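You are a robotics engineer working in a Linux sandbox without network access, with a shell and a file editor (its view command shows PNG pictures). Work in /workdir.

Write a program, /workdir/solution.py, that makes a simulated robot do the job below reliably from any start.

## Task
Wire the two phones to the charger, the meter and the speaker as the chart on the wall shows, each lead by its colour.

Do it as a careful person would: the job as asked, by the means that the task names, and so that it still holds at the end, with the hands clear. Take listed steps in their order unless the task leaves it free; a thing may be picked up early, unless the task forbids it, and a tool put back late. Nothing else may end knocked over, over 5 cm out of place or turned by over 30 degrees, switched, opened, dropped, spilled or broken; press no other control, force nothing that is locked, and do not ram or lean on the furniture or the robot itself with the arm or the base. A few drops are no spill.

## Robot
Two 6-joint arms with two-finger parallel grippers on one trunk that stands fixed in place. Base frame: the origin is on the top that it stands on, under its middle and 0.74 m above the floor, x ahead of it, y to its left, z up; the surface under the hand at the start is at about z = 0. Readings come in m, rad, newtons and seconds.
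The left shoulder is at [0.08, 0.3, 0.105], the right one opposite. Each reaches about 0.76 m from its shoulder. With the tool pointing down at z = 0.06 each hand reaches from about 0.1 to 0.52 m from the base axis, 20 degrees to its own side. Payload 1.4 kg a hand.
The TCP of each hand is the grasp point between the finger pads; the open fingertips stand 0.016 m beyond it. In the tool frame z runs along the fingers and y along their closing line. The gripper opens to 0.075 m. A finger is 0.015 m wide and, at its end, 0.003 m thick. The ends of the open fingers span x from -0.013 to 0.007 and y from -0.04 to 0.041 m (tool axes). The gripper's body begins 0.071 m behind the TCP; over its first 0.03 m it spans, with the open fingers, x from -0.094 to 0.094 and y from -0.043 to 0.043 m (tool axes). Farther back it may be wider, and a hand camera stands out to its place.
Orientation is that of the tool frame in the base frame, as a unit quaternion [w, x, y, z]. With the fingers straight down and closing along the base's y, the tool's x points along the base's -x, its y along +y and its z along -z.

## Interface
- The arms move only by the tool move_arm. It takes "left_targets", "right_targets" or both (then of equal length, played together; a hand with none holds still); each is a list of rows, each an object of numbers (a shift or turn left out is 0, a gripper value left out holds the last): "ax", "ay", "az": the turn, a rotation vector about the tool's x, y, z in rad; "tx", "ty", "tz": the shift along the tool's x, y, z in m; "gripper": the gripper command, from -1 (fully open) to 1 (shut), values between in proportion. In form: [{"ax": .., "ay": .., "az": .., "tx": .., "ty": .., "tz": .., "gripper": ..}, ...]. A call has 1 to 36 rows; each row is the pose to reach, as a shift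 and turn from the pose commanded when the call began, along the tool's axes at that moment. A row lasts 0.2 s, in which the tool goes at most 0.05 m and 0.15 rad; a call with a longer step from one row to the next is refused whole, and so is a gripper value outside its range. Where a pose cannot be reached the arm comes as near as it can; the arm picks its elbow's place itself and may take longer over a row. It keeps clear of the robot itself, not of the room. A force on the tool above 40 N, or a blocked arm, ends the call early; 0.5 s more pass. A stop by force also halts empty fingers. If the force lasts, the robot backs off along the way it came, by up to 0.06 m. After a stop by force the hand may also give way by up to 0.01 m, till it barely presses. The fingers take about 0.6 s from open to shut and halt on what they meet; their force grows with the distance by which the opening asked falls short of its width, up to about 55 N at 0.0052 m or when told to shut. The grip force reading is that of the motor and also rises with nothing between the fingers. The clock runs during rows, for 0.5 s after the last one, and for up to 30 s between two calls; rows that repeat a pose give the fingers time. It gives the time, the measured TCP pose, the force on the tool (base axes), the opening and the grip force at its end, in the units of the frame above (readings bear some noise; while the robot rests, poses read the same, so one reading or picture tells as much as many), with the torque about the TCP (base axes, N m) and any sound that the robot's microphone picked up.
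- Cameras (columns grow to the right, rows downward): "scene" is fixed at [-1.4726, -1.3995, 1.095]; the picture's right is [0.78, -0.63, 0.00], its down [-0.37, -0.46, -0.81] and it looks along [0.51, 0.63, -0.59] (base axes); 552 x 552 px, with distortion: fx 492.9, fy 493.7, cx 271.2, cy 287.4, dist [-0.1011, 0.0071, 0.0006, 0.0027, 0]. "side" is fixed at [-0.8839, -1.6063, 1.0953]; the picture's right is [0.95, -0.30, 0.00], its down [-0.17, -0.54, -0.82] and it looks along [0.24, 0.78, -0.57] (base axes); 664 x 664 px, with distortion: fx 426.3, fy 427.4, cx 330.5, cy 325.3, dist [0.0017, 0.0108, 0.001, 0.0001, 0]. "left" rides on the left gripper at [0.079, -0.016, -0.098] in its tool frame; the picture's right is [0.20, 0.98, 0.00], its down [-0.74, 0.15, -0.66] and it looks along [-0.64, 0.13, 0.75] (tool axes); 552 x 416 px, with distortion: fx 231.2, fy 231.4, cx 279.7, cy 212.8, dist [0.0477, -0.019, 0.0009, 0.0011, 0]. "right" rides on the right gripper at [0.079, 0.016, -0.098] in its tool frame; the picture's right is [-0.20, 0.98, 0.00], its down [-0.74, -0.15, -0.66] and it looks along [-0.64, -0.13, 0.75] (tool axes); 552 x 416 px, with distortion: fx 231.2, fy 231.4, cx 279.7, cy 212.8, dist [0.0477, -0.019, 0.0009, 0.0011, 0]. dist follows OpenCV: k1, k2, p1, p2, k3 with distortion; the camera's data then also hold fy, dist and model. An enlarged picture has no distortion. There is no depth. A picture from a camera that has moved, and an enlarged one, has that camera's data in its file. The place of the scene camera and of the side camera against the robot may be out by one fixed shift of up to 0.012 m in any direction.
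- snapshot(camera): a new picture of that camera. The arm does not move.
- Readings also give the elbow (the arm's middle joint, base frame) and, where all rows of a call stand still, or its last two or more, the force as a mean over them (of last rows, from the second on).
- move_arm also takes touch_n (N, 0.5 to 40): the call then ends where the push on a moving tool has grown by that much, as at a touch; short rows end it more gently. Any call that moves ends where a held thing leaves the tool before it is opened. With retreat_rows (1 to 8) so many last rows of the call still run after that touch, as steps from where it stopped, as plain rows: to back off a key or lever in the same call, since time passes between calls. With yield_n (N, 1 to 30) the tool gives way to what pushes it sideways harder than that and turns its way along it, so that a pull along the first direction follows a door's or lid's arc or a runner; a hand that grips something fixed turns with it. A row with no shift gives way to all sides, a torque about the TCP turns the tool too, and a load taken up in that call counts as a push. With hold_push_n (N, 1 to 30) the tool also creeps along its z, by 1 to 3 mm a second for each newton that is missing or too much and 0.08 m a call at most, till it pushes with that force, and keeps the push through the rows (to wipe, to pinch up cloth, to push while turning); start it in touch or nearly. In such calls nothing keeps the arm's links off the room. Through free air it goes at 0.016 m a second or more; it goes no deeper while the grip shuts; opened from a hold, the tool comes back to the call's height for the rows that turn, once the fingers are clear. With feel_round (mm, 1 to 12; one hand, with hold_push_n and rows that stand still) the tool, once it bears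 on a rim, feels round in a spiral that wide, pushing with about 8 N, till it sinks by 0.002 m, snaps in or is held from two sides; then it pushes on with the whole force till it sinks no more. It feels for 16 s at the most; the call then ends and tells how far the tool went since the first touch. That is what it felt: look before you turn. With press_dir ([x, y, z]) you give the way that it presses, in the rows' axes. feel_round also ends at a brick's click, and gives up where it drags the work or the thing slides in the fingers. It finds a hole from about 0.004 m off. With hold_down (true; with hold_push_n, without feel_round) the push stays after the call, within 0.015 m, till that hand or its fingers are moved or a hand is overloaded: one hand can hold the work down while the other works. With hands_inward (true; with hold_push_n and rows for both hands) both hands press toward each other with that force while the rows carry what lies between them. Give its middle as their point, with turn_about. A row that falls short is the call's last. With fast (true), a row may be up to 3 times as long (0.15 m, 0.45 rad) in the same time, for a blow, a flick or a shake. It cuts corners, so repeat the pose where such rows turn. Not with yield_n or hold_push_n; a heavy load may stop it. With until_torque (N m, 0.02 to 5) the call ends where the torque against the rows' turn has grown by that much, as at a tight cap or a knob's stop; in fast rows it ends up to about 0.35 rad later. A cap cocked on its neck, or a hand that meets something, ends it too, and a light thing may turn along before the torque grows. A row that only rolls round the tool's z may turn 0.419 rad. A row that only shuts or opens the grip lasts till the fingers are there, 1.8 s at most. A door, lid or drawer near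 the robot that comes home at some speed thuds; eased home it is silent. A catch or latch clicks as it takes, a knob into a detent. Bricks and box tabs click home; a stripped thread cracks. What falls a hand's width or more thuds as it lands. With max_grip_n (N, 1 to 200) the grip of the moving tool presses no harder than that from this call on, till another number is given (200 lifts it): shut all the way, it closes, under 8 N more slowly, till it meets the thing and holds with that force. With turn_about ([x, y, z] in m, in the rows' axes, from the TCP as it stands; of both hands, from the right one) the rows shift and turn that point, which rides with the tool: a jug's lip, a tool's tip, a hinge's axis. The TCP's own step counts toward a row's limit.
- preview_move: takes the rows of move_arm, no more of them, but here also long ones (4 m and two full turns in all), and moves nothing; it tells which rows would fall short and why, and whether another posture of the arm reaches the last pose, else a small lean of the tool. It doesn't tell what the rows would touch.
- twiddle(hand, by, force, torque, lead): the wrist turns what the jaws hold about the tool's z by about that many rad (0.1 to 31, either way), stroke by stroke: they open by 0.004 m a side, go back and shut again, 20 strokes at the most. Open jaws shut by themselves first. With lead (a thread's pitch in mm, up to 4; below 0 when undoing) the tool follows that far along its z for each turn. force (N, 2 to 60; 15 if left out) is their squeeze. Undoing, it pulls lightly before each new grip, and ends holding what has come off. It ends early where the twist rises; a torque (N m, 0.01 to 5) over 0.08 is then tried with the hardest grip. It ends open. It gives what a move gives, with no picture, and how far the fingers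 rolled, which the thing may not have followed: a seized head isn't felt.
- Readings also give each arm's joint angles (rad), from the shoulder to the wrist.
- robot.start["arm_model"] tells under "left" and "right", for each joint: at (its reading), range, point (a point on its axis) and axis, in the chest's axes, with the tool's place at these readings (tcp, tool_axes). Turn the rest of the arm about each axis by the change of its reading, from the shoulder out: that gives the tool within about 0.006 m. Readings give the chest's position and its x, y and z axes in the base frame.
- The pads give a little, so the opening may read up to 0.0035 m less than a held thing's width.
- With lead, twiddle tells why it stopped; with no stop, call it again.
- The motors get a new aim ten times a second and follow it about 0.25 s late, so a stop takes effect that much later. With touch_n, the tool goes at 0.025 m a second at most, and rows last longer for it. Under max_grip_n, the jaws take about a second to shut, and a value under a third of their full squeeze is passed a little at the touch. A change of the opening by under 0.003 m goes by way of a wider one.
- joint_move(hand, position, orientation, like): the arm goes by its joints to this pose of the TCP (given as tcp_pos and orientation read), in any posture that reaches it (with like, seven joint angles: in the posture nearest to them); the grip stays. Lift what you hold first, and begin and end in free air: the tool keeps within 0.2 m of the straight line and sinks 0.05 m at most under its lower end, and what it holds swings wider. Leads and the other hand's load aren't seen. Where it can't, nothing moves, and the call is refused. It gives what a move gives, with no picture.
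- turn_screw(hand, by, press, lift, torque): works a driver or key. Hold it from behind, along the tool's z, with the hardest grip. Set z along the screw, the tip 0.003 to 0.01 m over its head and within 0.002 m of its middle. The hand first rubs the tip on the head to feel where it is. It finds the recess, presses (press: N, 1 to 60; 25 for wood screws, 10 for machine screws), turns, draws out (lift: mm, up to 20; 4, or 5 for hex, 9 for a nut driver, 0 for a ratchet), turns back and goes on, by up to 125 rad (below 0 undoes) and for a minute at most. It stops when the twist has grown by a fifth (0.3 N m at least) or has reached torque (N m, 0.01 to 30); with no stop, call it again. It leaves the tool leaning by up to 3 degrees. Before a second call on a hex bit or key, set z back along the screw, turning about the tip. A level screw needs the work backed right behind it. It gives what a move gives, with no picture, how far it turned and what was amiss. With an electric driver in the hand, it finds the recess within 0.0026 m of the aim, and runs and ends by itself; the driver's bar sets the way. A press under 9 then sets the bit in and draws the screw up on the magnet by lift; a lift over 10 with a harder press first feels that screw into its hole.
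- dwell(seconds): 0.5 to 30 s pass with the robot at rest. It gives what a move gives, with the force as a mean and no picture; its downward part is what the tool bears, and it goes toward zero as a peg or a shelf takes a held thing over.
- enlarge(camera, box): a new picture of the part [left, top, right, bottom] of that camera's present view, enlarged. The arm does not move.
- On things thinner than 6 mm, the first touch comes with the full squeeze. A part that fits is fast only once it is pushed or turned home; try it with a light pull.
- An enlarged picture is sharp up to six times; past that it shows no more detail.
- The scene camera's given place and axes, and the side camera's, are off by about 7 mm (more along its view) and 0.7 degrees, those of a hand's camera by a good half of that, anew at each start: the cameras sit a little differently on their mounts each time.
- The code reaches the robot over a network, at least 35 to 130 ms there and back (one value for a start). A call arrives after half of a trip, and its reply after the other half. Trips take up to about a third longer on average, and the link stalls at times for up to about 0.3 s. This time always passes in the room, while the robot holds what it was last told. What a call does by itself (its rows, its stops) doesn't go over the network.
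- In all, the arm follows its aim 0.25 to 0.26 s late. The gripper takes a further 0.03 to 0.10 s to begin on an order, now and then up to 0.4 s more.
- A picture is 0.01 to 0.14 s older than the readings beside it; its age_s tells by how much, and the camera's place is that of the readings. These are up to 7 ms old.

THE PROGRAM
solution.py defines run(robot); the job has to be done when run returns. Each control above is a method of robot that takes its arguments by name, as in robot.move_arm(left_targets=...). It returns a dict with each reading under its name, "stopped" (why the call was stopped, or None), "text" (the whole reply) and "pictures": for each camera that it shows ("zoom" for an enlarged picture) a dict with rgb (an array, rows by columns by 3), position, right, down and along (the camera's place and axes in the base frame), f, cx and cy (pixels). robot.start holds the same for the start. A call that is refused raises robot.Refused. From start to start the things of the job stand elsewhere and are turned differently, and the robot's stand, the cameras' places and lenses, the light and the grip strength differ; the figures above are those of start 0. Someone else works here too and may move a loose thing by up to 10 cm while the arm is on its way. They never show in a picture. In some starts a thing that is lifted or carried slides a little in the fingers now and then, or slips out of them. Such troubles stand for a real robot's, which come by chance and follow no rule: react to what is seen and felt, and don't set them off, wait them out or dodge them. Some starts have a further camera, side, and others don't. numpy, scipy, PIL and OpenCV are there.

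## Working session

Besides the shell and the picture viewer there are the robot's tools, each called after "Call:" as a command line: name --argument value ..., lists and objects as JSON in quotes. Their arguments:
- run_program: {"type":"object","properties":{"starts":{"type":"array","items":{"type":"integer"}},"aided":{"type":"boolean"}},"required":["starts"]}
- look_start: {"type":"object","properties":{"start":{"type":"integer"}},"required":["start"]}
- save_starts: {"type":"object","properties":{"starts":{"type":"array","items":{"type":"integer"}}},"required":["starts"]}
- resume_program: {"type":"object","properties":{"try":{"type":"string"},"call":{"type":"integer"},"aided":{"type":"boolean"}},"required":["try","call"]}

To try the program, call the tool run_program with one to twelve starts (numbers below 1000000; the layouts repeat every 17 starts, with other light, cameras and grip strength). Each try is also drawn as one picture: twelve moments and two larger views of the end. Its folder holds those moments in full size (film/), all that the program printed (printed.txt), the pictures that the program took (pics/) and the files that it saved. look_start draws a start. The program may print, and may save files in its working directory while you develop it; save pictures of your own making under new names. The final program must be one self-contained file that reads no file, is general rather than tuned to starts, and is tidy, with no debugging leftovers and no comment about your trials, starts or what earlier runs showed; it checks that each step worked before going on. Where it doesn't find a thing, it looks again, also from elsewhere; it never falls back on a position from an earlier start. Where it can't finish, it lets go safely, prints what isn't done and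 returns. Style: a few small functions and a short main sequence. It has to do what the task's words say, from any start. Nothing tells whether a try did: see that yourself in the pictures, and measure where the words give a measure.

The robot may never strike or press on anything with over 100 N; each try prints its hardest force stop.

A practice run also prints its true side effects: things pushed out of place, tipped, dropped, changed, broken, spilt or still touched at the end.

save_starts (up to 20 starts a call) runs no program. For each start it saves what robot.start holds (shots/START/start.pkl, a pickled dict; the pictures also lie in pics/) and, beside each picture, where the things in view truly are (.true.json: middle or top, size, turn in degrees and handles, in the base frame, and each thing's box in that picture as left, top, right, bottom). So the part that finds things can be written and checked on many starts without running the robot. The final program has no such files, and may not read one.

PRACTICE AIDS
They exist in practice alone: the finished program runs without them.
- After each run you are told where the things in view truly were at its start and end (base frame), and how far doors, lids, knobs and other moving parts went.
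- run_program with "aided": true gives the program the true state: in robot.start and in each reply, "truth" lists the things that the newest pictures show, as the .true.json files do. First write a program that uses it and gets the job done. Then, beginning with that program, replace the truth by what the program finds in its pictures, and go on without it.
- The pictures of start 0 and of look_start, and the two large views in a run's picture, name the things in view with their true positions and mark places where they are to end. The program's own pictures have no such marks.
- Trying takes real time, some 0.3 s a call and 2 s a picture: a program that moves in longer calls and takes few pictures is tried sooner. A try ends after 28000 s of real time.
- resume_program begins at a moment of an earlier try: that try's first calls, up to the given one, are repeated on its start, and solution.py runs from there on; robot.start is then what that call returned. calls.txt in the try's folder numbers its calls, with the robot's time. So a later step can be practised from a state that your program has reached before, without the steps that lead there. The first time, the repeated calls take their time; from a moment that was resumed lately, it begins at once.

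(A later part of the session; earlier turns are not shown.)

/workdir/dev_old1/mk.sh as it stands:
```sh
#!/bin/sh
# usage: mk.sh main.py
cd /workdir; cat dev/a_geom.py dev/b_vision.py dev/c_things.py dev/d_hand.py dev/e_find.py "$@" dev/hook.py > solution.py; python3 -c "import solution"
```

```bash
cd /workdir && cat dev/e_find.py dev/g_job.py
```

```text
# ---------------------------------------------------------------- finding things

LEAD_COLOURS = ('black', 'blue', 'orange', 'purple', 'red')
# maps with a point for each millimetre
TABLE = np.dstack(np.broadcast_arrays(np.c_[-450:-5], np.r_[-420:520], 4)) * MM
WALL = np.dstack(np.broadcast_arrays(200, np.r_[300:-350:-1], np.c_[80:350])) * MM
# size is the body's width and height as it lies; a stretch of cable counts as a thin plug with the real one ahead
Plug = namedtuple('Plug', 'colour kind size pose ahead', defaults=[np.eye(4)])


class TopView(Picture):
    """A picture redrawn as a map of the table, as if under even light."""

    def __init__(self, picture):
        pixels, self.pose = picture.pixels(TABLE), picture.pose
        self.free = np.float32(peek(picture.free, pixels) > .99)
        rgb = np.where(self.free[..., None], peek(picture.rgb, pixels), TABLE_COLOUR)
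        self.hsv = cv2.cvtColor(rgb, cv2.COLOR_RGB2HSV)
        light = cv2.medianBlur(np.uint8(np.clip(self.hsv[..., 2] * 255, 1, 255)), 31)
        self.hsv[..., 2] *= TABLE_COLOUR[1] * 255 / light

    @staticmethod
    def pixels(points):
        return (points - TABLE[0, 0])[..., 1::-1] / MM

    def shows(self, tint):
        return likeness(self.hsv, TINT[tint]) * self.free

    def search(self, marks, seeds, least):
        """The level poses at these seeds where the marks match best, each well away from the better ones."""
        turns = np.array([level((0, 0, 0), yaw) for yaw in np.arange(-180, 180, 10) * DEG])
        poses, found = np.tile(turns, (len(seeds), 1, 1)), []
        poses[:, :3, 3] = np.repeat(seeds, len(turns), 0)
        scores = self.match(marks, poses, .5) if len(seeds) else np.zeros(1)
        while scores.max() > least and len(found) < 4:
            best = poses[scores.argmax()]
            found.append(best @ frame(-MIDDLE))
            near = np.abs(carry(inv(best), poses[:, :3, 3]))
            scores[(near[:, 0] < 24 * MM) & (near[:, 1] < 10 * MM)] = 0
        return found


def in_axes(covariance, pose):
    """A covariance given in a pose's axes, in those of its parent frame."""
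    turn = np.kron(np.eye(2), pose[:3, :3])
    turn[:3, 3:] = np.cross(np.eye(3), pose[:3, 3]) @ pose[:3, :3]
    return turn @ covariance @ turn.T


def guess_shelf(picture, covariance):
    """The shelf's rough pose, by its colours."""
    mean, wide, marks = np.zeros(6), covariance, shelf_spots()
    for blur, count in zip(np.geomspace(6, 1, 10), [6000] + [800] * 9):
        steps = RNG.multivariate_normal(mean, wide, count)
        poses = np.array([nudge(step) for step in steps])
        score = 150 * picture.match(marks, poses, blur * picture.f / 250) - .3 * dot(steps @ inv(covariance), steps)
        best = steps[np.argsort(-score)[:60]]
        wide = .75 * (best - mean).T @ (best - mean) / len(best) + .15 * wide
        mean = best.mean(0)
    return nudge(mean)


def see_shelf(hand, picture):
    """Fit the shelf, learn the arm's errors from it and correct the picture's pose; tells if it worked."""
    pose = hand.pose()
    covariance = in_axes(hand.unsureness()[1], pose)
    lost, fits = np.trace(hand.doubt[18:, 18:]) > 9e-3, []
    for attempt in range(3):
        start = guess_shelf(picture, covariance) if attempt or lost else None
        fits.append(fit(SHELF, [picture], np.eye(4), 4 * covariance, (8, 5, 3, 2, 1), start))
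        shelf, unsure, share = max(fits, key=lambda found: found[2])
        say('  shelf', attempt, round(share, 2), len(SHELF.outline(picture, shelf)[0]), fmt(gap(pose, inv(shelf) @ pose)))  #D
        if share > (.55 if attempt < 2 or lost else .42) and len(SHELF.outline(picture, shelf)[0]) > 40:
            picture.pose = inv(shelf) @ picture.pose
            hand.learn(inv(shelf) @ pose, in_axes(unsure, inv(pose) @ shelf))
            return True
    show('noshelf', picture, (SHELF, np.eye(4)))  #D
    return False


def chart_colours(picture):
    """The colours of the chart's lines from left to right, where all ten run side by side; or None."""
    rgb = peek(picture.rgb * picture.free[..., None], picture.pixels(WALL))
    hsv = cv2.cvtColor(rgb, cv2.COLOR_RGB2HSV)
    paper = cv2.morphologyEx(rgb.min(2), cv2.MORPH_CLOSE, np.ones((1, 17)))
    ink = (rgb.min(2) > 0) & (rgb.min(2) < .6 * paper)
    like = np.dstack([ink * .1] + [likeness(hsv * [1, 1, 0], TINT[colour]) for colour in LEAD_COLOURS[1:]])
    votes = Counter()
    for marks, row in zip(ink, like):
        runs = np.split(row, np.flatnonzero(np.diff(marks, prepend=False)))[1::2]
        lines = tuple(LEAD_COLOURS[run.mean(0).argmax()] for run in runs if 1 < len(run) < 15)
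        votes[lines] += sorted(lines) == sorted(2 * LEAD_COLOURS)
    lines, count = votes.most_common(1)[0]
    say('chart', lines, count)  #D
    return lines if count > 5 else None


def spot_plugs(view, colour, least):
    """The poses of what looks like a plug of this colour lying on the table, best first."""
    like = view.shows(colour)
    thick = (cv2.blur(like, (7, 7)) * (cv2.blur(like, (35, 35)) < .6))[::2, ::2]
    return view.search(plug_spots(colour), TABLE[::2, ::2][thick > max(.6, np.sort(thick, None)[-600])], least)


def spot_cable(view, colour, near, plug_pose):
    """Stretches of a plug's cable that lie near a pose and have bare table on both sides, nearest first."""
    along = np.linspace(-12, 12, 7)
    marks = np.vstack([spots(colour, 2, along, [0], [0]), spots('green', 1, along, (-10, -6.5, 6.5, 10), [0])])
    seeds = TABLE[(view.shows(colour) > .5) & (norm(TABLE - middle(near), axis=2) < 35 * MM)]
    parts = [part if part[:3, 0] @ near[:3, 0] > 0 else part @ level(2 * MIDDLE, np.pi)
             for part in view.search(marks * [MM, MM, MM, 1, 1], seeds, .7)]
    parts.sort(key=lambda part: norm(middle(part) - middle(near)))
    return [Plug(colour, 'cable', (4, 4), shift(z=-2 * MM) @ part, inv(part) @ plug_pose) for part in parts]


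def examine(picture, colour, sizes, near):
    """The plug that lies near a point, with whichever of these sizes (and their kinds) fits best; or None.

    Its cable may hold it rolled to a side or nose down.
    """
    guesses = [pose for pose in spot_plugs(TopView(picture), colour, .4) if norm(middle(pose) - near) < 25 * MM]
    best, least = None, .65
    for guess, (roll, pitch), size in product(guesses[:1], ((0, 0), (0, 22), (30, 5), (-30, 5)), sizes):
        doubt = .12 * bool(pitch)
        if least + doubt < 1:
            place = np.r_[middle(guess)[:2], (size[1] / 2 + pitch / 4 + abs(roll) / 20) * MM]
            prior = level(place, heading(guess)) @ frame(axes=rot([roll * DEG, pitch * DEG, 0])) @ frame(-MIDDLE)
            pose, _, share = fit(plug_shape(size, colour), [picture], prior, spread((4, 4, 2), (6, 6, 10), MIDDLE),
                                 (5, 3, 2, 1))
            say('  examine', colour, size, roll, pitch, fmt(pose), round(share, 2))  #D
            if share - doubt > least:
                best, least = Plug(colour, sizes[size], size, pose), share - doubt
    show('examine', picture, *([(plug_shape(best.size, colour), best.pose)] if best else []))  #D
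    return best


def covered(picture, plug):
    """Whether another lead lies across the plug."""
    top = grid(np.arange(-25, -6, .5), np.arange(-3, 3.5, .5), [plug.size[1] / 2]) * MM
    hsv = peek(picture.hsv, picture.pixels(carry(plug.pose, top)).reshape(38, -1, 2))
    say('  covered', {c: round(float(cv2.blur(likeness(hsv, TINT[c]), (5, 5)).max()), 2) for c in LEAD_COLOURS if c != plug.colour})  #D
    return any(cv2.blur(likeness(hsv, TINT[colour]), (5, 5)).max() > .7 for colour in {*LEAD_COLOURS} - {plug.colour})


def crowded(picture, plug):
    """Whether anything lies beside the plug, where the fingers would catch it."""
    half = plug.size[0] / 2
    picture.cover(carry(plug.pose, grid(*plug_box(plug.size).T)), 0)
    beside = grid(np.arange(-27, -5, .5), np.r_[-half - 7:-half - 1:.5, half + 1.5:half + 7.5:.5], [0]) * MM
    pixels = picture.pixels(carry(plug.pose, beside) * [1, 1, 0] + [0, 0, 2 * MM]).reshape(44, -1, 2)
    other = (1 - likeness(peek(picture.hsv, pixels), TINT['green'])) * peek(picture.free, pixels)
    say('  crowded', round(float(cv2.blur(other, (4, 6)).max()), 2))  #D
    return cv2.blur(other, (4, 6)).max() > .7


# ---------------------------------------------------------------- the leads

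LOOP_DEPTH, LOOP_MARGIN = -.2, .015  # how far a connected lead's loop reaches, behind and beside its sockets
SPAN = .22  # plugs of one lead that are farther apart drag each other
SIDING = np.array([-.1, .35, 0])  # beside the shelf, where a lead can wait out of the way
MOST_LIFTS, MOST_MOVES, ROUNDS = 3, 11, 3
Move = namedtuple('Move', 'cost plug grasp socket direct goal')


class Lead:
    """A lead with its two sockets, left one first."""

    def __init__(self, colour, sockets):
        self.colour, self.sockets = colour, sockets
        self.ys = [socket_pose(name)[1, 3] for name in sockets]
        self.place = np.array([-.12, np.mean(self.ys), 0])  # where its loose plugs were last
        self.moves_aside, self.lifts = 0, 0

    def loose(self, bench):
        return [name for name in self.sockets if name not in bench.seated]

    def other(self, socket):
        return self.sockets[socket == self.sockets[0]]

    def side(self, socket):
        """1 for the left end and -1 for the right one."""
        return 1 if socket == self.sockets[0] else -1

    def covers(self, place):
        """Whether its loop will lie over a place."""
        return place[0] > LOOP_DEPTH and min(self.ys) - LOOP_MARGIN < place[1] < max(self.ys) + LOOP_MARGIN

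    def costs(self, bench, hand, side, anchor):
        """For each spot on the table, how badly it suits a plug that belongs to one side of its other end's place."""
        others = bench.clutter(set(LEAD_COLOURS) - {self.colour})
        risk = cv2.GaussianBlur(cv2.dilate(others, np.ones((27, 35))), (0, 0), 13)[::10, ::10].ravel()
        (x, y, _), beside, from_base = SPOTS.T, (SPOTS[:, 1] - anchor[1]) * side, SPOTS + hand.errors[18:]
        barred = (x > -.08) | (y < -.32) | (y > .42) | (hand.outward * from_base[:, 1] < -.16)
        awkward = (beside < .05) | (norm(SPOTS - anchor, axis=1) > SPAN) | (from_base[:, 0] < .27)
        for arm, lean in product(bench.hands, (0, .05 * side)):
            awkward |= norm((from_base - arm.points[0] - [0, lean, 0])[:, :2], axis=1) < .265
        return np.hypot(x + .12, beside - .08) + .35 * risk + .4 * awkward + barred


def read_chart(bench):
    """The leads that the chart on the wall shows."""
    for x, y in ((-.12, -.03), (-.06, -.03), (-.12, .04)):
        bench.hand.travel(tool((x, y, .23), 0, 80 * DEG))
        picture = bench.hand.look(np.array([.2, -.035, .2]), .52)
        show('chart', picture)  #D
        colours = chart_colours(picture)
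        if colours:
            return [Lead(colour, [name for name, line in zip(SOCKETS, colours) if line == colour])
                    for colour in LEAD_COLOURS]
    raise Trouble('the chart cannot be read')


def choose_lead(bench, leads):
    """The lead whose loop will lie over the fewest of the others, and the leftmost of those, or None."""
    views = [view for y in (.2, -.02, -.24)[::bench.hand.outward] if (view := bench.look_over([-.13, y]))]
    seen = {lead: [middle(pose) for view in views for pose in spot_plugs(view, lead.colour, .77)] for lead in leads}
    for lead in filter(seen.get, leads):
        lead.place = np.median(seen[lead], 0)
        say('survey', lead.colour, np.round(np.array(seen[lead])[:, :2] * 1000).astype(int).tolist())  #D
    buried = {lead: [other for other in leads if other is not lead and any(map(lead.covers, seen[other]))]
              for lead in leads}
    lead = min(leads, key=lambda lead: (len(buried[lead]), -max([other.place[1] for other in buried[lead]] or [0])))
    say('ORDER', lead.colour, {lead.colour: [other.colour for other in buried[lead]] for lead in leads})  #D
    return lead, max(buried[lead], key=lambda other: other.place[1], default=None)


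def snag(bench, leads, plug):
    """How badly other leads, above all connected ones, cross a plug's cable close behind it."""
    behind = np.arange(.03, .13, MM)
    pixels = TopView.pixels(carry(plug.pose, grid(-behind, np.arange(-6, 7, 3) * MM, [0]))).reshape(len(behind), -1, 2)
    return max((.5 if lead.loose(bench) else 3) * (peek(bench.maps[lead.colour], pixels).mean(1) * (.13 - behind)).max()
               for lead in leads if lead.colour != plug.colour) / .1


def sockets_for(bench, lead, plug):
    """The free sockets that suit a plug. A lead keeps the bend that it lay in, so its left end belongs on the left."""
    fitting = [name for name in lead.loose(bench) if plug.kind in (SOCKETS[name][1], 'cable')]
    if len(fitting) < 2:
        return fitting
    beside = grid(np.linspace(-.16, 0, 80), np.r_[-.08:-.012:MM, .013:.081:MM], [0])
    rest = peek(bench.maps[lead.colour], TopView.pixels(carry(plug.pose @ plug.ahead, beside)))
    say('  side', lead.colour, fmt(plug.pose), round(rest[beside[:, 1] > 0].sum()), round(rest[beside[:, 1] < 0].sum()))  #D
    return [fitting[int(rest @ np.sign(beside[:, 1]) > 0)]]


def laid_out(lead, socket, others):
    """Whether a lead has been lifted clear, and its other plug has come to lie flat where it can wait."""
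    for other in others:
        way, twisted = middle(other.pose) - socket_pose(socket)[:3, 3], curled(other.pose) or leans(other)
        if other.kind != 'cable' and not twisted and way[1] * lead.side(socket) < -.02 and norm(way) < SPAN + .03:
            return lead.lifts > 0
    return lead.lifts >= MOST_LIFTS


def possible_moves(bench, leads, lead, plug, others, aside):
    """The ways to take a plug straight into a socket, or else to a better spot or aside, with their costs.

    A move with a goal lifts the whole lead. Only a plain grip does that, as others would kink the cable.
    A plug by a connected lead's loop goes in first, as its other end would drag it under that.
    """
    both_loose, grip = len(lead.loose(bench)) == 2, grasp_pose(plug.size)
    by_loop = any(other.covers(middle(plug.pose)) for other in leads if not other.loose(bench))
    for grasp, socket in product(possible_grasps(bench, plug), sockets_for(bench, lead, plug)):
        hand, seat, side = grasp.hand, socket_pose(socket), lead.side(socket)
        goal = SIDING + [0, .04 * side, 0] if aside else seat[:3, 3]
        outward = hand.outward * (goal[1] + hand.errors[19])
        leeway = hand.leeway(upright(plug.pose) @ grip, seat @ grip, shift(0, 0, .06) @ seat @ grip)
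        plain = plug.kind != 'cable' and not on_edge(plug) and not grasp.turn
        ready = not both_loose or not aside and laid_out(lead, socket, others)
        direct = plain and ready and grasp.tilt == TILT and leeway > .08
        if direct:
            cost = .5 * max(.25 - leeway, 0) + .03 * (plug.kind != 'A') + .1 * (not by_loop)
        elif plug.kind == 'cable':
            cost = 2.3 + .2 * grasp.turn + abs(grasp.tilt) + 2 * (plug.pose[0, 3] > -.09) - .3 * outward
        else:
            cost = 1 + .8 * (not plain) + .1 * grasp.turn + abs(grasp.tilt - 22 * DEG) - .3 * outward
        cost += 2.5 * bench.tries(plug) - MM * (hand is bench.hand)
        if both_loose and not direct:
            cost += snag(bench, leads, plug)
        if both_loose and plain and not direct:
            goal = goal + [0, hand.outward * max(-.1 - outward, 0), 0]
            yield Move(cost + lead.costs(bench, hand, -side, goal).min(), plug, grasp, socket, direct, goal)
        else:
            yield Move(cost, plug, grasp, socket, direct, None)


def lay_out(bench, lead, move):
    """Lift a lead clear and lay it down again; gives the spot of its other plug.

    The held plug first goes forward, so that cables that cross its own slide off behind it.
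    """
    hand, side = move.grasp.hand, lead.side(move.socket)
    landing = SPOTS[np.argmin(lead.costs(bench, hand, -side, move.goal))]
    say('LAID', side, landing[:2] * 1000)  #D
    lift(hand, *carry(move.plug.pose, [.1, 0, 0])[:2])
    lay(hand, landing, side)
    lead.lifts += 1
    return landing


def make_move(bench, lead, move):
    """Pick up a plug and plug it in; or lay its lead out, or just move it, and put it down.

    A plug that is twisted by its connected end is laid down on the other side of that.
    """
    plug, hand, side, other = move.plug, move.grasp.hand, lead.side(move.socket), lead.other(move.socket)
    say('MOVE', lead.colour, move.socket, move.plug.size, fmt(move.plug.pose), move.direct, hand.side, round(move.grasp.tilt / DEG), round(move.grasp.turn), 'cost %.2f' % move.cost, move.goal if move.goal is None else move.goal[:2] * 1000, hand.reply['clock'])  #D
    place = middle(plug.pose @ plug.ahead)
    lead.place, anchor = place - [0, side * .04, 0], place - [0, side * .08, 0]
    if other in bench.seated:
        lead.place, anchor = place, socket_pose(other)[:3, 3]
        side = 1 if (place[1] > anchor[1]) != (on_edge(plug) or curled(plug.pose @ plug.ahead)) else -1
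    exact = pick(bench, plug, move.grasp)
    try:
        if move.goal is not None:
            lead.place = anchor = lay_out(bench, lead, move)
        elif move.direct and exact:
            return plug_in(bench, plug, move.socket)
    except bench.mishaps as mishap:
        if not hand.holds():
            raise
        print(f'Laying a plug down again: {mishap}')
    spot = put_down(bench, plug, move.grasp, lead.costs(bench, hand, side, anchor), anchor)
    lead.place = spot if other in bench.seated else (spot + anchor) / 2


def handle(bench, leads, lead, aside):
    """Make the cheapest move with a lead, again and again, till it has been laid aside or both ends are in."""
    lead.lifts = 0
    for _ in range(MOST_MOVES):
        try:
            plugs = find_plugs(bench, lead.colour, [SOCKETS[name][1] for name in lead.loose(bench)], lead.place)
            moves = [move for i, plug in enumerate(plugs)
                     for move in possible_moves(bench, leads, lead, plug, plugs[:i] + plugs[i + 1:], aside)]
            if not moves:
                return print(f'No loose {lead.colour} plug is in sight and within reach.')
            make_move(bench, lead, move := min(moves, key=lambda move: move.cost))
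        except bench.mishaps as mishap:
            print(f'Trying again: {mishap}')
            free_hand(bench)
            continue
        if aside and move.goal is not None or not lead.loose(bench):
            return


def connect(bench, leads):
    """Plug in the loose leads. One that would end up under another's loop is first laid aside."""
    waiting = [lead for lead in leads if lead.loose(bench)]
    while waiting:
        lead, in_the_way = choose_lead(bench, waiting)
        if in_the_way and in_the_way.moves_aside < 2 == len(in_the_way.loose(bench)):
            in_the_way.moves_aside += 1
            handle(bench, leads, in_the_way, aside=True)
        else:
            waiting.remove(lead)
            handle(bench, leads, lead, aside=False)


def inspect(bench, leads):
    """Look whether each plug is still in its socket."""
    colours = {name: lead.colour for lead in leads for name in lead.sockets}
    for y in (.135, -.04, -.205)[::bench.hand.outward]:
        view = bench.look_over([-.06, y])
        for name in [name for name in bench.seated if view and abs(socket_pose(name)[1, 3] - y) < .07]:
            seat, shape = socket_pose(name), plug_shape(PLUGS[SOCKETS[name][1]][:2], colours[name])
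            picture = bench.hand.look(middle(seat), .08)
            picture.pose = view.pose
            pose, _, share = fit(shape, [picture], seat, spread((3, 1, 1), (1, 1, 1)), (4, 2, 1))
            say('inspect', name, fmt(gap(seat, pose)), round(share, 2), len(shape.outline(picture, pose)[0])); show('inspect', picture, (shape, pose))  #D
            if share < .35 and len(shape.outline(picture, seat)[0]) > 40:
                bench.seated.remove(name)


def run(robot):
    bench, leads = Bench(robot), None
    for _ in range(ROUNDS):
        try:
            for hand in bench.hands * (not leads):
                calibrate(bench, hand)
            leads = leads or read_chart(bench)
            connect(bench, leads)
            inspect(bench, leads)
        except bench.mishaps as mishap:
            print(f'Starting over: {mishap}')
        if len(bench.seated) == len(SOCKETS):
            break
    with suppress(*bench.mishaps):
        bench.hand.park()
    empty = [name for name in SOCKETS if name not in bench.seated]
    print(f'Not plugged in: {", ".join(empty)}' if empty else 'All five leads are plugged in.')
    print('\n' * 3 + ' ' * 3000 + '.')  #D
```

```bash
cd /workdir && cat dev/f_handle.py dev/hook.py dev/mk.sh dev/final.sh tmp/ev.sh
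```

```text
# ---------------------------------------------------------------- the bench

SEARCH_PLACES = grid((-.11, -.24), np.linspace(-.33, .42, 7), [0])


class Bench:
    """Both hands, of which one works while the other is parked, and what is known of the table."""

    def __init__(self, robot):
        self.hands = [Hand(robot, 'right'), Hand(robot, 'left')]
        self.hand = None
        self.mishaps = (Trouble, robot.Refused, np.linalg.LinAlgError)
        self.seated = set()  # the sockets that have their plug
        self.tried = []  # the places where a grip is not to be counted on again
        self.maps = {colour: np.zeros(TABLE.shape[:2], np.float32) for colour in LEAD_COLOURS}

    def use(self, hand):
        if self.hand not in (None, hand):
            self.hand.park()
        self.hand = hand
        return hand

    def seated_boxes(self):
        return [carry(socket_pose(name), plug_box(PLUGS[SOCKETS[name][1]])) for name in self.seated]

    def clutter(self, colours):
        """A map of where leads of these colours were last seen."""
        return np.max([self.maps[colour] * (colour in colours) for colour in self.maps], 0)

    def tries(self, plug):
        return sum(norm(place - middle(plug.pose)) < 10 * MM for place in self.tried)

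    def locate(self, point=None, size=None, tip=None):
        """A picture whose pose is put right by the shelf in it, and whether that worked."""
        picture = self.hand.look(point, size)
        for box in self.seated_boxes():
            picture.cover(grid(*box.T), 2 * MM)
        if tip is not None:
            picture.cover(carry(self.hand.pose() @ tip, grid((-.05, 0), (-.008, .008), (-.006, .006))), MM)
        return picture, see_shelf(self.hand, picture)

    def look_over(self, place, height=.23):
        """A top view of the table round a place, or None if no hand can take it. It updates the leads' maps."""
        hands = sorted(self.hands, key=lambda hand: hand is not self.hand)
        for yaw, hand, tilt in product((0, 35, -35, 70, -70), hands, (12, 22, 0, -10)):
            pose = tool((0, 0, 0), yaw * DEG, tilt * DEG)
            sight = carry(pose, [-.36, 0, 1])
            pose = frame([*place[:2], 0] + height * sight / sight[2]) @ pose @ frame(-hand.eye[:3, 3])
            if hand.leeway(pose) > .08:
                self.use(hand).travel(pose)
                picture = self.locate()[0]
                show('over', picture)  #D
                view = TopView(picture)
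                sharp = (view.free > 0) & (norm(TABLE[..., :2] - place[:2], axis=2) < height)
                for colour, shown in self.maps.items():
                    shown[sharp] = view.shows(colour)[sharp]
                return view
        return None


def calibrate(bench, hand):
    """Learn where the hand's camera, the arm and the shelf truly are."""
    if bench.hand:
        hand.errors[18:], hand.doubt[18:, 18:] = bench.hand.errors[18:], np.eye(3) * .012 ** 2
    side, here = bench.use(hand).outward, hand.pose()[:3, 3]
    hand.go(tool(here + [-.04, -.03 * side, .1], 0, 40 * DEG), tool(here + [-.04, -.08 * side, .2], 0, 80 * DEG))
    hand.calibrate_eye()
    hand.go(tool(here + [-.08, -.2 * side, .06], 0, 35 * DEG))
    seen = bench.locate()[1]
    for x, y, z, yaw, tilt in ((-.1, .03, .12, 0, 30), (-.06, .15, .08, 15, 40), (-.13, .07, .08, -25, 45),
                               (-.15, .09, .14, 20, 20), (-.06, .03, .075, 0, 35)):
        hand.go(tool((x, side * y - hand.errors[19], z if seen else z + .06), side * yaw * DEG, tilt * DEG))
        seen += bench.locate()[1]
    say(hand.side, 'eye', hand.eye[:3, 3] * 1000, 'shelf', hand.errors[18:] * 1000, seen)  #D
    if seen < 2:
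        raise Trouble('the shelf is not to be seen')


def sizes_of(kinds):
    """The sizes of these kinds of plug as they lie, flat or on edge."""
    return {PLUGS[kind][:2][::way]: kind for kind in kinds for way in (1, -1)}


def close_up(bench, view, pose):
    """An enlarged picture of a plug in a view that has just been taken."""
    picture = bench.hand.look(middle(pose), .1)
    picture.pose = view.pose
    return picture


def find_plugs(bench, colour, kinds, start):
    """Search the table, from start outward, for a lead's loose plugs and for free cable behind them."""
    plugs, cables = [], []
    for looks, place in enumerate([start, *sorted(SEARCH_PLACES, key=lambda place: norm(place - start))]):
        view = bench.look_over(place)
        for rank, guess in enumerate(spot_plugs(view, colour, .55) if view else ()):
            if len(plugs) < len(kinds) and all(norm(middle(guess) - middle(plug.pose)) > 12 * MM for plug in plugs):
                plug = examine(close_up(bench, view, guess), colour, sizes_of(kinds), middle(guess))
                plugs += [plug] if plug else []
                if plug or rank < len(spot_plugs(view, colour, .75)):
                    cables += spot_cable(view, colour, guess @ shift(-.08), guess)
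        if len(plugs) == len(kinds) or plugs and looks >= 1 or cables and looks >= 3:
            break
    return plugs + cables


# ---------------------------------------------------------------- gripping a plug

TILT = 40 * DEG  # at this tilt the fingers' far edges stay clear of a device's face
TILTS = np.r_[TILT, np.radians((22, 5, -10, -22))]  # the last ones are for places close to a shoulder
GRIP_ROOM, HANGING_HEIGHT = 10 * MM, .46
SHORTFALL = 1.2 * MM  # the arm stops about so far above its aim
OVER_CABLES = 3.5 * MM  # fingertips at this height pass over a cable that lies on the table
SPOTS = TABLE[::10, ::10].reshape(-1, 3)
Grasp = namedtuple('Grasp', 'hand tilt turn')


def grasp_pose(size, tilt=TILT, turn=0.):
    """The tool's pose in the frame of a level plug, with its fingertips just above the plug's underside."""
    corner = np.array([-5.5, 0, .7 - size[1] / 2 - 13 * min(np.sin(tilt), 0)]) * MM
    return level(MIDDLE, turn) @ tool(corner, 0, tilt) @ frame(-FINGERTIP * [1, 0, 1])


def upright(pose, most_roll=0, most_pitch=0):
    """A plug's pose, levelled about its middle till it leans by no more than so many degrees."""
    yaw, pitch, roll = Rotation.from_matrix(pose[:3, :3]).as_euler('ZYX', degrees=True)
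    angles = yaw, np.clip(pitch, -most_pitch / 15, most_pitch), np.clip(.7 * roll, -most_roll, most_roll)
    return frame(middle(pose), Rotation.from_euler('ZYX', angles, degrees=True).as_matrix()) @ frame(-MIDDLE)


def on_edge(plug):
    return plug.size[0] < plug.size[1]


def leans(plug):
    """Whether a flat plug stands on its edge, or is on its way there."""
    return on_edge(plug) or plug.size[0] > plug.size[1] and abs(plug.pose[2, 1]) > np.sin(25 * DEG)


def clearance(bench, pose, width):
    """How far the gripper stays from the shelf, the devices, the seated plugs and the things beside the shelf."""
    finger = np.vstack([np.linspace(a, b, 6).reshape(-1, 3) for a, b in zip(FINGER, FINGER[1:])]) + [0, width / 2, 0]
    body = grid(np.linspace(-94, 94, 9), (-45, 0, 45), (-71, -100)) * MM
    points = carry(pose, np.vstack([finger, finger * [1, -1, 1], body]))[:, None]
    boxes = np.array([*SHELF.solids, *bench.seated_boxes(), [[-.3, -1, -1], [1, SHELF_ENDS[0] * MM - .065, .025]]])
    return np.maximum(boxes[:, 0] - points, points - boxes[:, 1]).max(2).min()


def possible_grasps(bench, plug):
    """The ways to grip a plug that are within reach and clear, or else the least cramped one."""
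    room = {}
    for turn, tilt, hand in product((0, np.pi), TILTS[int(on_edge(plug)):], bench.hands):
        pose = upright(plug.pose) @ grasp_pose(plug.size, tilt, turn)
        if hand.leeway(pose, aloft(pose)) > .05:
            room[Grasp(hand, tilt, turn)] = clearance(bench, pose, plug.size[0] * MM + GRIP_ROOM)
    return [grasp for grasp in room if room[grasp] >= min(3 * MM, max(room.values()))]


def look_close(bench, plug):
    """The pose to grip a plug in, as seen from just above it, and how much higher what lies beside it makes that."""
    picture = bench.hand.look(middle(plug.pose), .09)
    if plug.kind == 'cable':
        parts = spot_cable(TopView(picture), plug.colour, plug.pose, plug.pose @ plug.ahead)
        say(' cable', [fmt(gap(plug.pose, part.pose)) for part in parts]); show('cable', picture, *[(plug_shape(plug.size, plug.colour), part.pose) for part in parts[:1]])  #D
        if not parts:
            raise Trouble(f'the {plug.colour} cable does not lie free')
        return shift(z=-3 * MM) @ parts[0].pose, 0
    seen = examine(picture, plug.colour, {plug.size: plug.kind}, middle(plug.pose))
    if not seen:
        raise Trouble(f'one {plug.colour} plug is no longer where it was')
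    if covered(picture, seen) and bench.tries(plug) < 3:
        raise Trouble(f'another lead lies across one {plug.colour} plug')
    pose = upright(seen.pose, 14, 30)
    fingertips = carry(pose @ grasp_pose(plug.size), FINGERTIP * [1, 0, 1])[2]
    return shift(z=-SHORTFALL) @ pose, max(OVER_CABLES - fingertips, 0) * crowded(picture, seen)


def pick(bench, plug, grasp):
    """Grip a plug firmly, or a cable lightly. Tells if the grip is good enough to push the plug in."""
    hand = bench.use(grasp.hand)
    above = [shift(z=.06) @ upright(plug.pose) @ grasp_pose(plug.size, min(tilt * DEG, grasp.tilt), grasp.turn)
             for tilt in (15, 25, 40)]
    bench.tried.append(middle(plug.pose))
    hand.travel(max(above, key=lambda pose: hand.leeway(pose) > .05), grip=max(plug.size) * MM + GRIP_ROOM)
    pose, higher = look_close(bench, plug)
    grip = shift(z=higher) @ pose @ grasp_pose(plug.size, grasp.tilt, grasp.turn)
    hand.go(shift(z=.02) @ grip)
    hand.go(grip, stride=7 * MM)
    say(' miss', fmt(gap(hand.pose(), grip)), 'higher', round(higher * 1000, 1))  #D
    if plug.kind == 'cable':
        hand.open(2 * MM)
        say(' width', hand.read('width') * 1000, plug.size, hand.read('gripper_force')); show('shut', hand.look(middle(plug.pose), .07))  #D
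        return False
    hand.close(10)
    width = hand.read('width') / MM
    say(' width', width, plug.size, hand.read('gripper_force')); show('shut', hand.look(middle(plug.pose), .07))  #D
    if not plug.size[0] - 2.5 < width < max(plug.size) + 2.5:
        raise Trouble(f'the fingers do not close on one {plug.colour} plug alone')
    hand.close(200)
    bench.tried.pop()
    return higher < MM and width < plug.size[0] + 1


def let_go(hand):
    hand.open(min(hand.read('width') + 9 * MM, FULL_WIDTH))
    hand.go(shift(z=.05) @ hand.pose() @ shift(z=-.015))


def free_hand(bench):
    """After a mishap, lower what the hand still holds to the table in front of the shelf, and let go."""
    hand = bench.hand
    x, y, z = hand.pose()[:3, 3]
    with suppress(*bench.mishaps):
        if hand.holds() and z > .035:
            hand.travel(tool((min(x, -.1), y, .025), heading(hand.pose()), 22 * DEG))
    with suppress(*bench.mishaps):
        let_go(hand)


def high_poses(hand, side, *places):
    """Poses in the air, with the held plug heading away from the shoulder, or to a side of that, and hardly up."""
    poses = []
    for place in places:
        x, y, _ = place + hand.errors[18:] - hand.points[0]
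        options = (tool(place, np.arctan2(y, x) + aside * DEG, tilt * DEG) for aside, tilt in product(
            dict.fromkeys((45 * side, 30 * side, 0, 25, -25)), (*range(40, 105, 5), 30, 20)))
        poses += islice((pose for pose in options if hand.leeway(pose) > .1), 1)
    if not poses:
        raise Trouble('a place is out of reach')
    return poses


def lift(hand, x, y):
    """Lift the held plug over a place, till its lead hangs clear of the table and of the other leads."""
    x, y = np.clip([x, y], [-.16, -.31], [-.03, .42])
    rise = high_poses(hand, 0, (x, y, .15), (x, y, .25), (x, y, .35), (-.11, y, HANGING_HEIGHT))
    hand.go(shift(z=.035) @ hand.pose(), *rise, stride=25 * MM)


def lay(hand, landing, side):
    """Set the lower plug of a hanging lead on a spot, and draw the lead away to one side.

    The upper plug heads to that side, so that the lower one falls the same way up.
    """
    top, = high_poses(hand, side, (*landing[:2], HANGING_HEIGHT))
    x, y, _ = carry(level(landing, heading(top)), [.04, 0, 0]) - [.012, side * .007, 0]
    hand.go(*high_poses(hand, side, (x, y, HANGING_HEIGHT)), stride=20 * MM)
    hand.robot.dwell(seconds=1)
    hand.go(*high_poses(hand, side, (x, y, .38), (x - .04, y + side * .09, .27), (x - .06, y + side * .11, .2)),
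            stride=15 * MM)


def curled(pose):
    return abs(heading(pose)) > 85 * DEG


def put_down(bench, plug, grasp, costs, anchor):
    """Lay the held plug on the cheapest spot within reach; gives that spot. One on its edge is tipped over.

    A held cable gets no farther from the lead's other end, at anchor, and is hardly turned.
    """
    hand, tip_over = grasp.hand, on_edge(plug) * RNG.choice((-1, 1)) * 40 * DEG
    grip = grasp_pose(plug.size, max(grasp.tilt, 0), grasp.turn)
    grip = frame(-MIDDLE, rot([tip_over, 0, 0])) @ inv(plug.ahead) @ grip
    yaws, best_yaw, tether = np.arange(-3, 4) * 40 * DEG, .05 * heading(plug.pose), 1
    if plug.kind == 'cable':
        best_yaw = np.clip(heading(plug.pose @ plug.ahead), -.7, .7)
        tether = max(norm(hand.pose()[:3, 3] - anchor) + .01, .2)
    for choice in np.argsort(costs[:, None] + .15 * np.abs(yaws - best_yaw), None)[:1500]:
        spot, yaw = SPOTS[choice // len(yaws)], yaws[choice % len(yaws)]
        pose = level([*spot[:2], (plug.size[1] / 2 + 1.5) * MM], yaw) @ grip
        if norm(pose[:3, 3] - anchor) < tether and hand.leeway(pose, aloft(pose)) > .08:
            say('PUT', spot * 1000, round(yaw / DEG), round(float(costs[choice // len(yaws)]), 3))  #D
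            hand.travel(shift(z=.02) @ pose, stride=25 * MM)
            hand.go(pose, stride=8 * MM)
            let_go(hand)
            return spot
    raise Trouble(f'there is no room for one {plug.colour} plug')


# ---------------------------------------------------------------- plugging in

STIFFNESS = np.array([80, 80, 80, 10, 10, 10])  # of the joints, in N m per radian
STAND_OFF, AIM_HIGH = 3 * MM, .6 * MM


def see_held(hand, plug):
    """Measure the plug's pose in the fingers."""
    prior = hand.pose() @ inv(grasp_pose(plug.size)) @ shift(y=hand.outward * .5 * MM)
    picture, shape = hand.look(middle(prior), .045), plug_shape(plug.size, plug.colour)
    if plug.colour != 'black':
        hand.hide_fingers(picture, [-hand.outward])
    pose, _, share = fit(shape, [picture], prior, spread((3.5, .4, 2), (1, 3, .7), MIDDLE), (5, 3, 2, 1, 1))
    x, _, z, _, pitch, _ = gap(prior @ frame(MIDDLE), pose @ frame(MIDDLE))
    say(' held', fmt(gap(prior, pose)), round(share, 2)); show('held', picture, (shape, pose))  #D
    if share < .4 or abs(x) > 6 * MM or z < -4 * MM or abs(pitch) > 6 * DEG:
        raise Trouble(f'one {plug.colour} plug has shifted in the fingers')
    return inv(hand.pose()) @ pose


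def see_tip(bench, tip, seat):
    """The pose of the held plug's tip in the frame of its socket."""
    picture, seen = bench.locate(seat[:3, 3], .22, tip)
    if not seen:
        raise Trouble('a socket is not to be seen')
    return inv(seat) @ picture.pose @ inv(bench.hand.eye) @ tip


def aim(bench, tip, seat, goal):
    """Bring the tip to a pose in front of its socket; gives the pose that it came to."""
    pose = see_tip(bench, tip, seat)
    for allowed in np.array([.6, .7, .8, .9, 1.1]) * MM:
        bench.hand.glide(gap(pose @ inv(tip), goal @ inv(tip)), np.array([.02, 0, 0]))
        pose = see_tip(bench, tip, seat)
        say(' aim', fmt(gap(goal, pose)))  #D
        if np.abs(gap(goal, pose)[1:3]).max() < allowed:
            break
    return pose


def push(bench, tip, length, seat, pose):
    """Push the plug with growing force till it snaps home; if it does not, draw it back. Tells if it is home.

    The joints are soft, so each is turned on by as much as the force will bend it back.
    """
    hand = bench.hand
    start, sent, hand.heard = shift(-pose[0, 3]) @ hand.pose(), hand.joints(), ''

    def press(depth, force):
        nonlocal sent
        before, joints = sent, hand.reach(shift(depth) @ start, sent)
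        tcp, rates = hand.forward(joints)
        sent = joints + rates.T @ np.r_[force, 0, 0, np.cross(tcp[:3, :3] @ tip[:3, 3], [force, 0, 0])] / STIFFNESS
        try:
            hand.play(np.linspace(before, sent, 5)[[0, 1, 2, 3, 4, 4]])
        except bench.mishaps:
            if not hand.holds() and 'snap' not in hand.heard:
                raise
            sent = hand.joints()

    def tip_now():
        place = (inv(seat) @ bench.locate(seat[:3, 3], .22, tip)[0].pose @ inv(hand.eye) @ tip)[:3, 3]
        say('  push', force, fmt(shift(*place)), hand.read('ft_force'), hand.heard)  #D
        return place

    depth = 0
    for force in (0, 2, 4.5, 7, 10, 13, 16, 20):
        press(np.clip(depth, 0, .014) + 2 * MM, force)
        depth, *aside = tip_now() - [0, 0, AIM_HIGH]
        if 'snap' in hand.heard:
            press(depth, 0)
            return True
        if depth > length + 3 * MM or force > 4 and depth < 2 * MM and (np.abs(aside).max() > 2.2 * MM or force > 12):
            break
    for force in (0, -4, -8, -12):
        press(-10 * MM, force)
        if tip_now()[0] < -4 * MM:
            break
    press(-20 * MM, 0)
    return False


def plug_in(bench, plug, socket):
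    """Measure the held plug against the plain front of the shelf, aim it and push it home."""
    hand, seat, length = bench.hand, socket_pose(socket), PLUGS[plug.kind][2] * MM
    showing = shift(-.058, seat[1, 3], .02) @ grasp_pose(plug.size)
    hand.travel(showing, stride=25 * MM)
    for higher in (0, .6 * MM, 0):
        tip = see_held(hand, plug) @ shift(length)
        hand.go(seat @ shift(-.022) @ inv(tip), stride=15 * MM)
        if push(bench, tip, length, seat, aim(bench, tip, seat, shift(-STAND_OFF, 0, AIM_HIGH + higher))):
            bench.seated.add(socket)
            say('SEATED', socket)  #D
            return let_go(hand)
        hand.go(showing, stride=15 * MM)
    raise Trouble(f'the {plug.colour} plug does not go into {socket}')

# ---- development hook
import pickle, time, os, traceback
np.set_printoptions(suppress=True, precision=2, linewidth=200)
class Rec:
    def __init__(s, robot, replay=None, upto=0):
        s.robot = robot; s.log = []; s.replay = []; s.Refused = getattr(robot, 'Refused', Exception)
        if replay:
            s.start, log = load_log(replay); s.replay = log[:upto]
        else: s.start = robot.start
    def __getattr__(s, name):
        def call(**k):
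            if len(s.log) > 950: raise RuntimeError('development cap')
            if s.replay:
                n, k0, r = s.replay.pop(0); assert n == name, (n, name, len(s.log))
            else:
                if s.robot is None: raise SystemExit('log over')
                r = getattr(s.robot, name)(**k)
            s.log.append((name, k, r))
            for l in r['text'].split('\n'):
                if name != 'enlarge' and not l.startswith(('stops so far', 'left_', 'right_', 'chest', 'clock', 'left joints', 'right joints')): print('  ![%d]' % len(s.log), l[:300])
            return r
        return call
    def dump(s):
        log = []
        for n, k, r in s.log:
            r = dict(r); r.pop('text', None) if False else None
            if r.get('pictures'): r['pictures'] = {c: dict(p, rgb=cv2.imencode('.png', p['rgb'])[1]) for c, p in r['pictures'].items()}
            log.append((n, k, r))
        pickle.dump((s.start, log), open('log.pkl', 'wb'))
def load_log(path):
    start, log = pickle.load(open(path + '/log.pkl', 'rb'))
    for n, k, r in log:
        for p in (r.get('pictures') or {}).values(): p['rgb'] = cv2.imdecode(p['rgb'], 1)
    return start, log
def draw(picture, items, s=1.5):
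    im = cv2.resize((np.clip(picture.rgb,0,1) ** .8 * 255 * (.7 + .3 * picture.free[..., None])).astype(np.uint8)[:, :, ::-1], None, fx=s, fy=s, interpolation=cv2.INTER_CUBIC)
    for shape, pose in items:
        for u in picture.project(shape.outline(picture, pose)[1]):
            cv2.circle(im, tuple(int(v) for v in np.clip((u + .5) * s * 16 - 8, -1e6, 1e6)), 16, (255, 255, 0), -1, cv2.LINE_AA, 4)
    return np.ascontiguousarray(np.rot90(im, 2))
def show(name, picture, *items):
    cv2.imwrite('d%03d_%s.jpg' % (len(REC.log), name), draw(picture, items))
def fmt(pose_or_step):
    v = gap(np.eye(4), pose_or_step) if np.ndim(pose_or_step) == 2 else pose_or_step
    return '[%.1f %.1f %.1f | %.1f %.1f %.1f]' % (*(v[:3] / MM), *(v[3:] / DEG))
def say(*a): print('[%d]' % len(REC.log), *a)
_main = run
def run(robot):
    global REC
    REC = Rec(robot, *REPLAY)
    try: _main(REC)
    except Exception: traceback.print_exc(file=__import__('sys').stdout)
    finally:
        if robot is not None: REC.dump()
#!/bin/sh
# usage: mk.sh [extra.py ...]   builds the development solution.py (with hook)
cd /workdir; (cat dev/a_geom.py dev/b_vision.py dev/c_things.py dev/d_hand.py dev/e_find.py dev/f_handle.py dev/g_job.py; echo "REPLAY=()"; cat /dev/null "$@" dev/hook.py) > solution.py; python3 -c "import solution"
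#!/bin/sh
# builds the final solution.py (no hook, no #D lines) into $1
cd /workdir; cat dev/a_geom.py dev/b_vision.py dev/c_things.py dev/d_hand.py dev/e_find.py dev/f_handle.py dev/g_job.py | grep -v '#D$' > ${1:-solution.py}
#!/bin/sh
# key events of a run
grep -E "MOVE|LAID|PUT|SEATED|ORDER|Trying|Laying|Giving|!\[|No loose|Not plugged|All five|Traceback" /workdir/runs/$1/printed.txt | grep -v -E "stops so far|heard: snap|head pan" | cut -c1-${2:-150}
```

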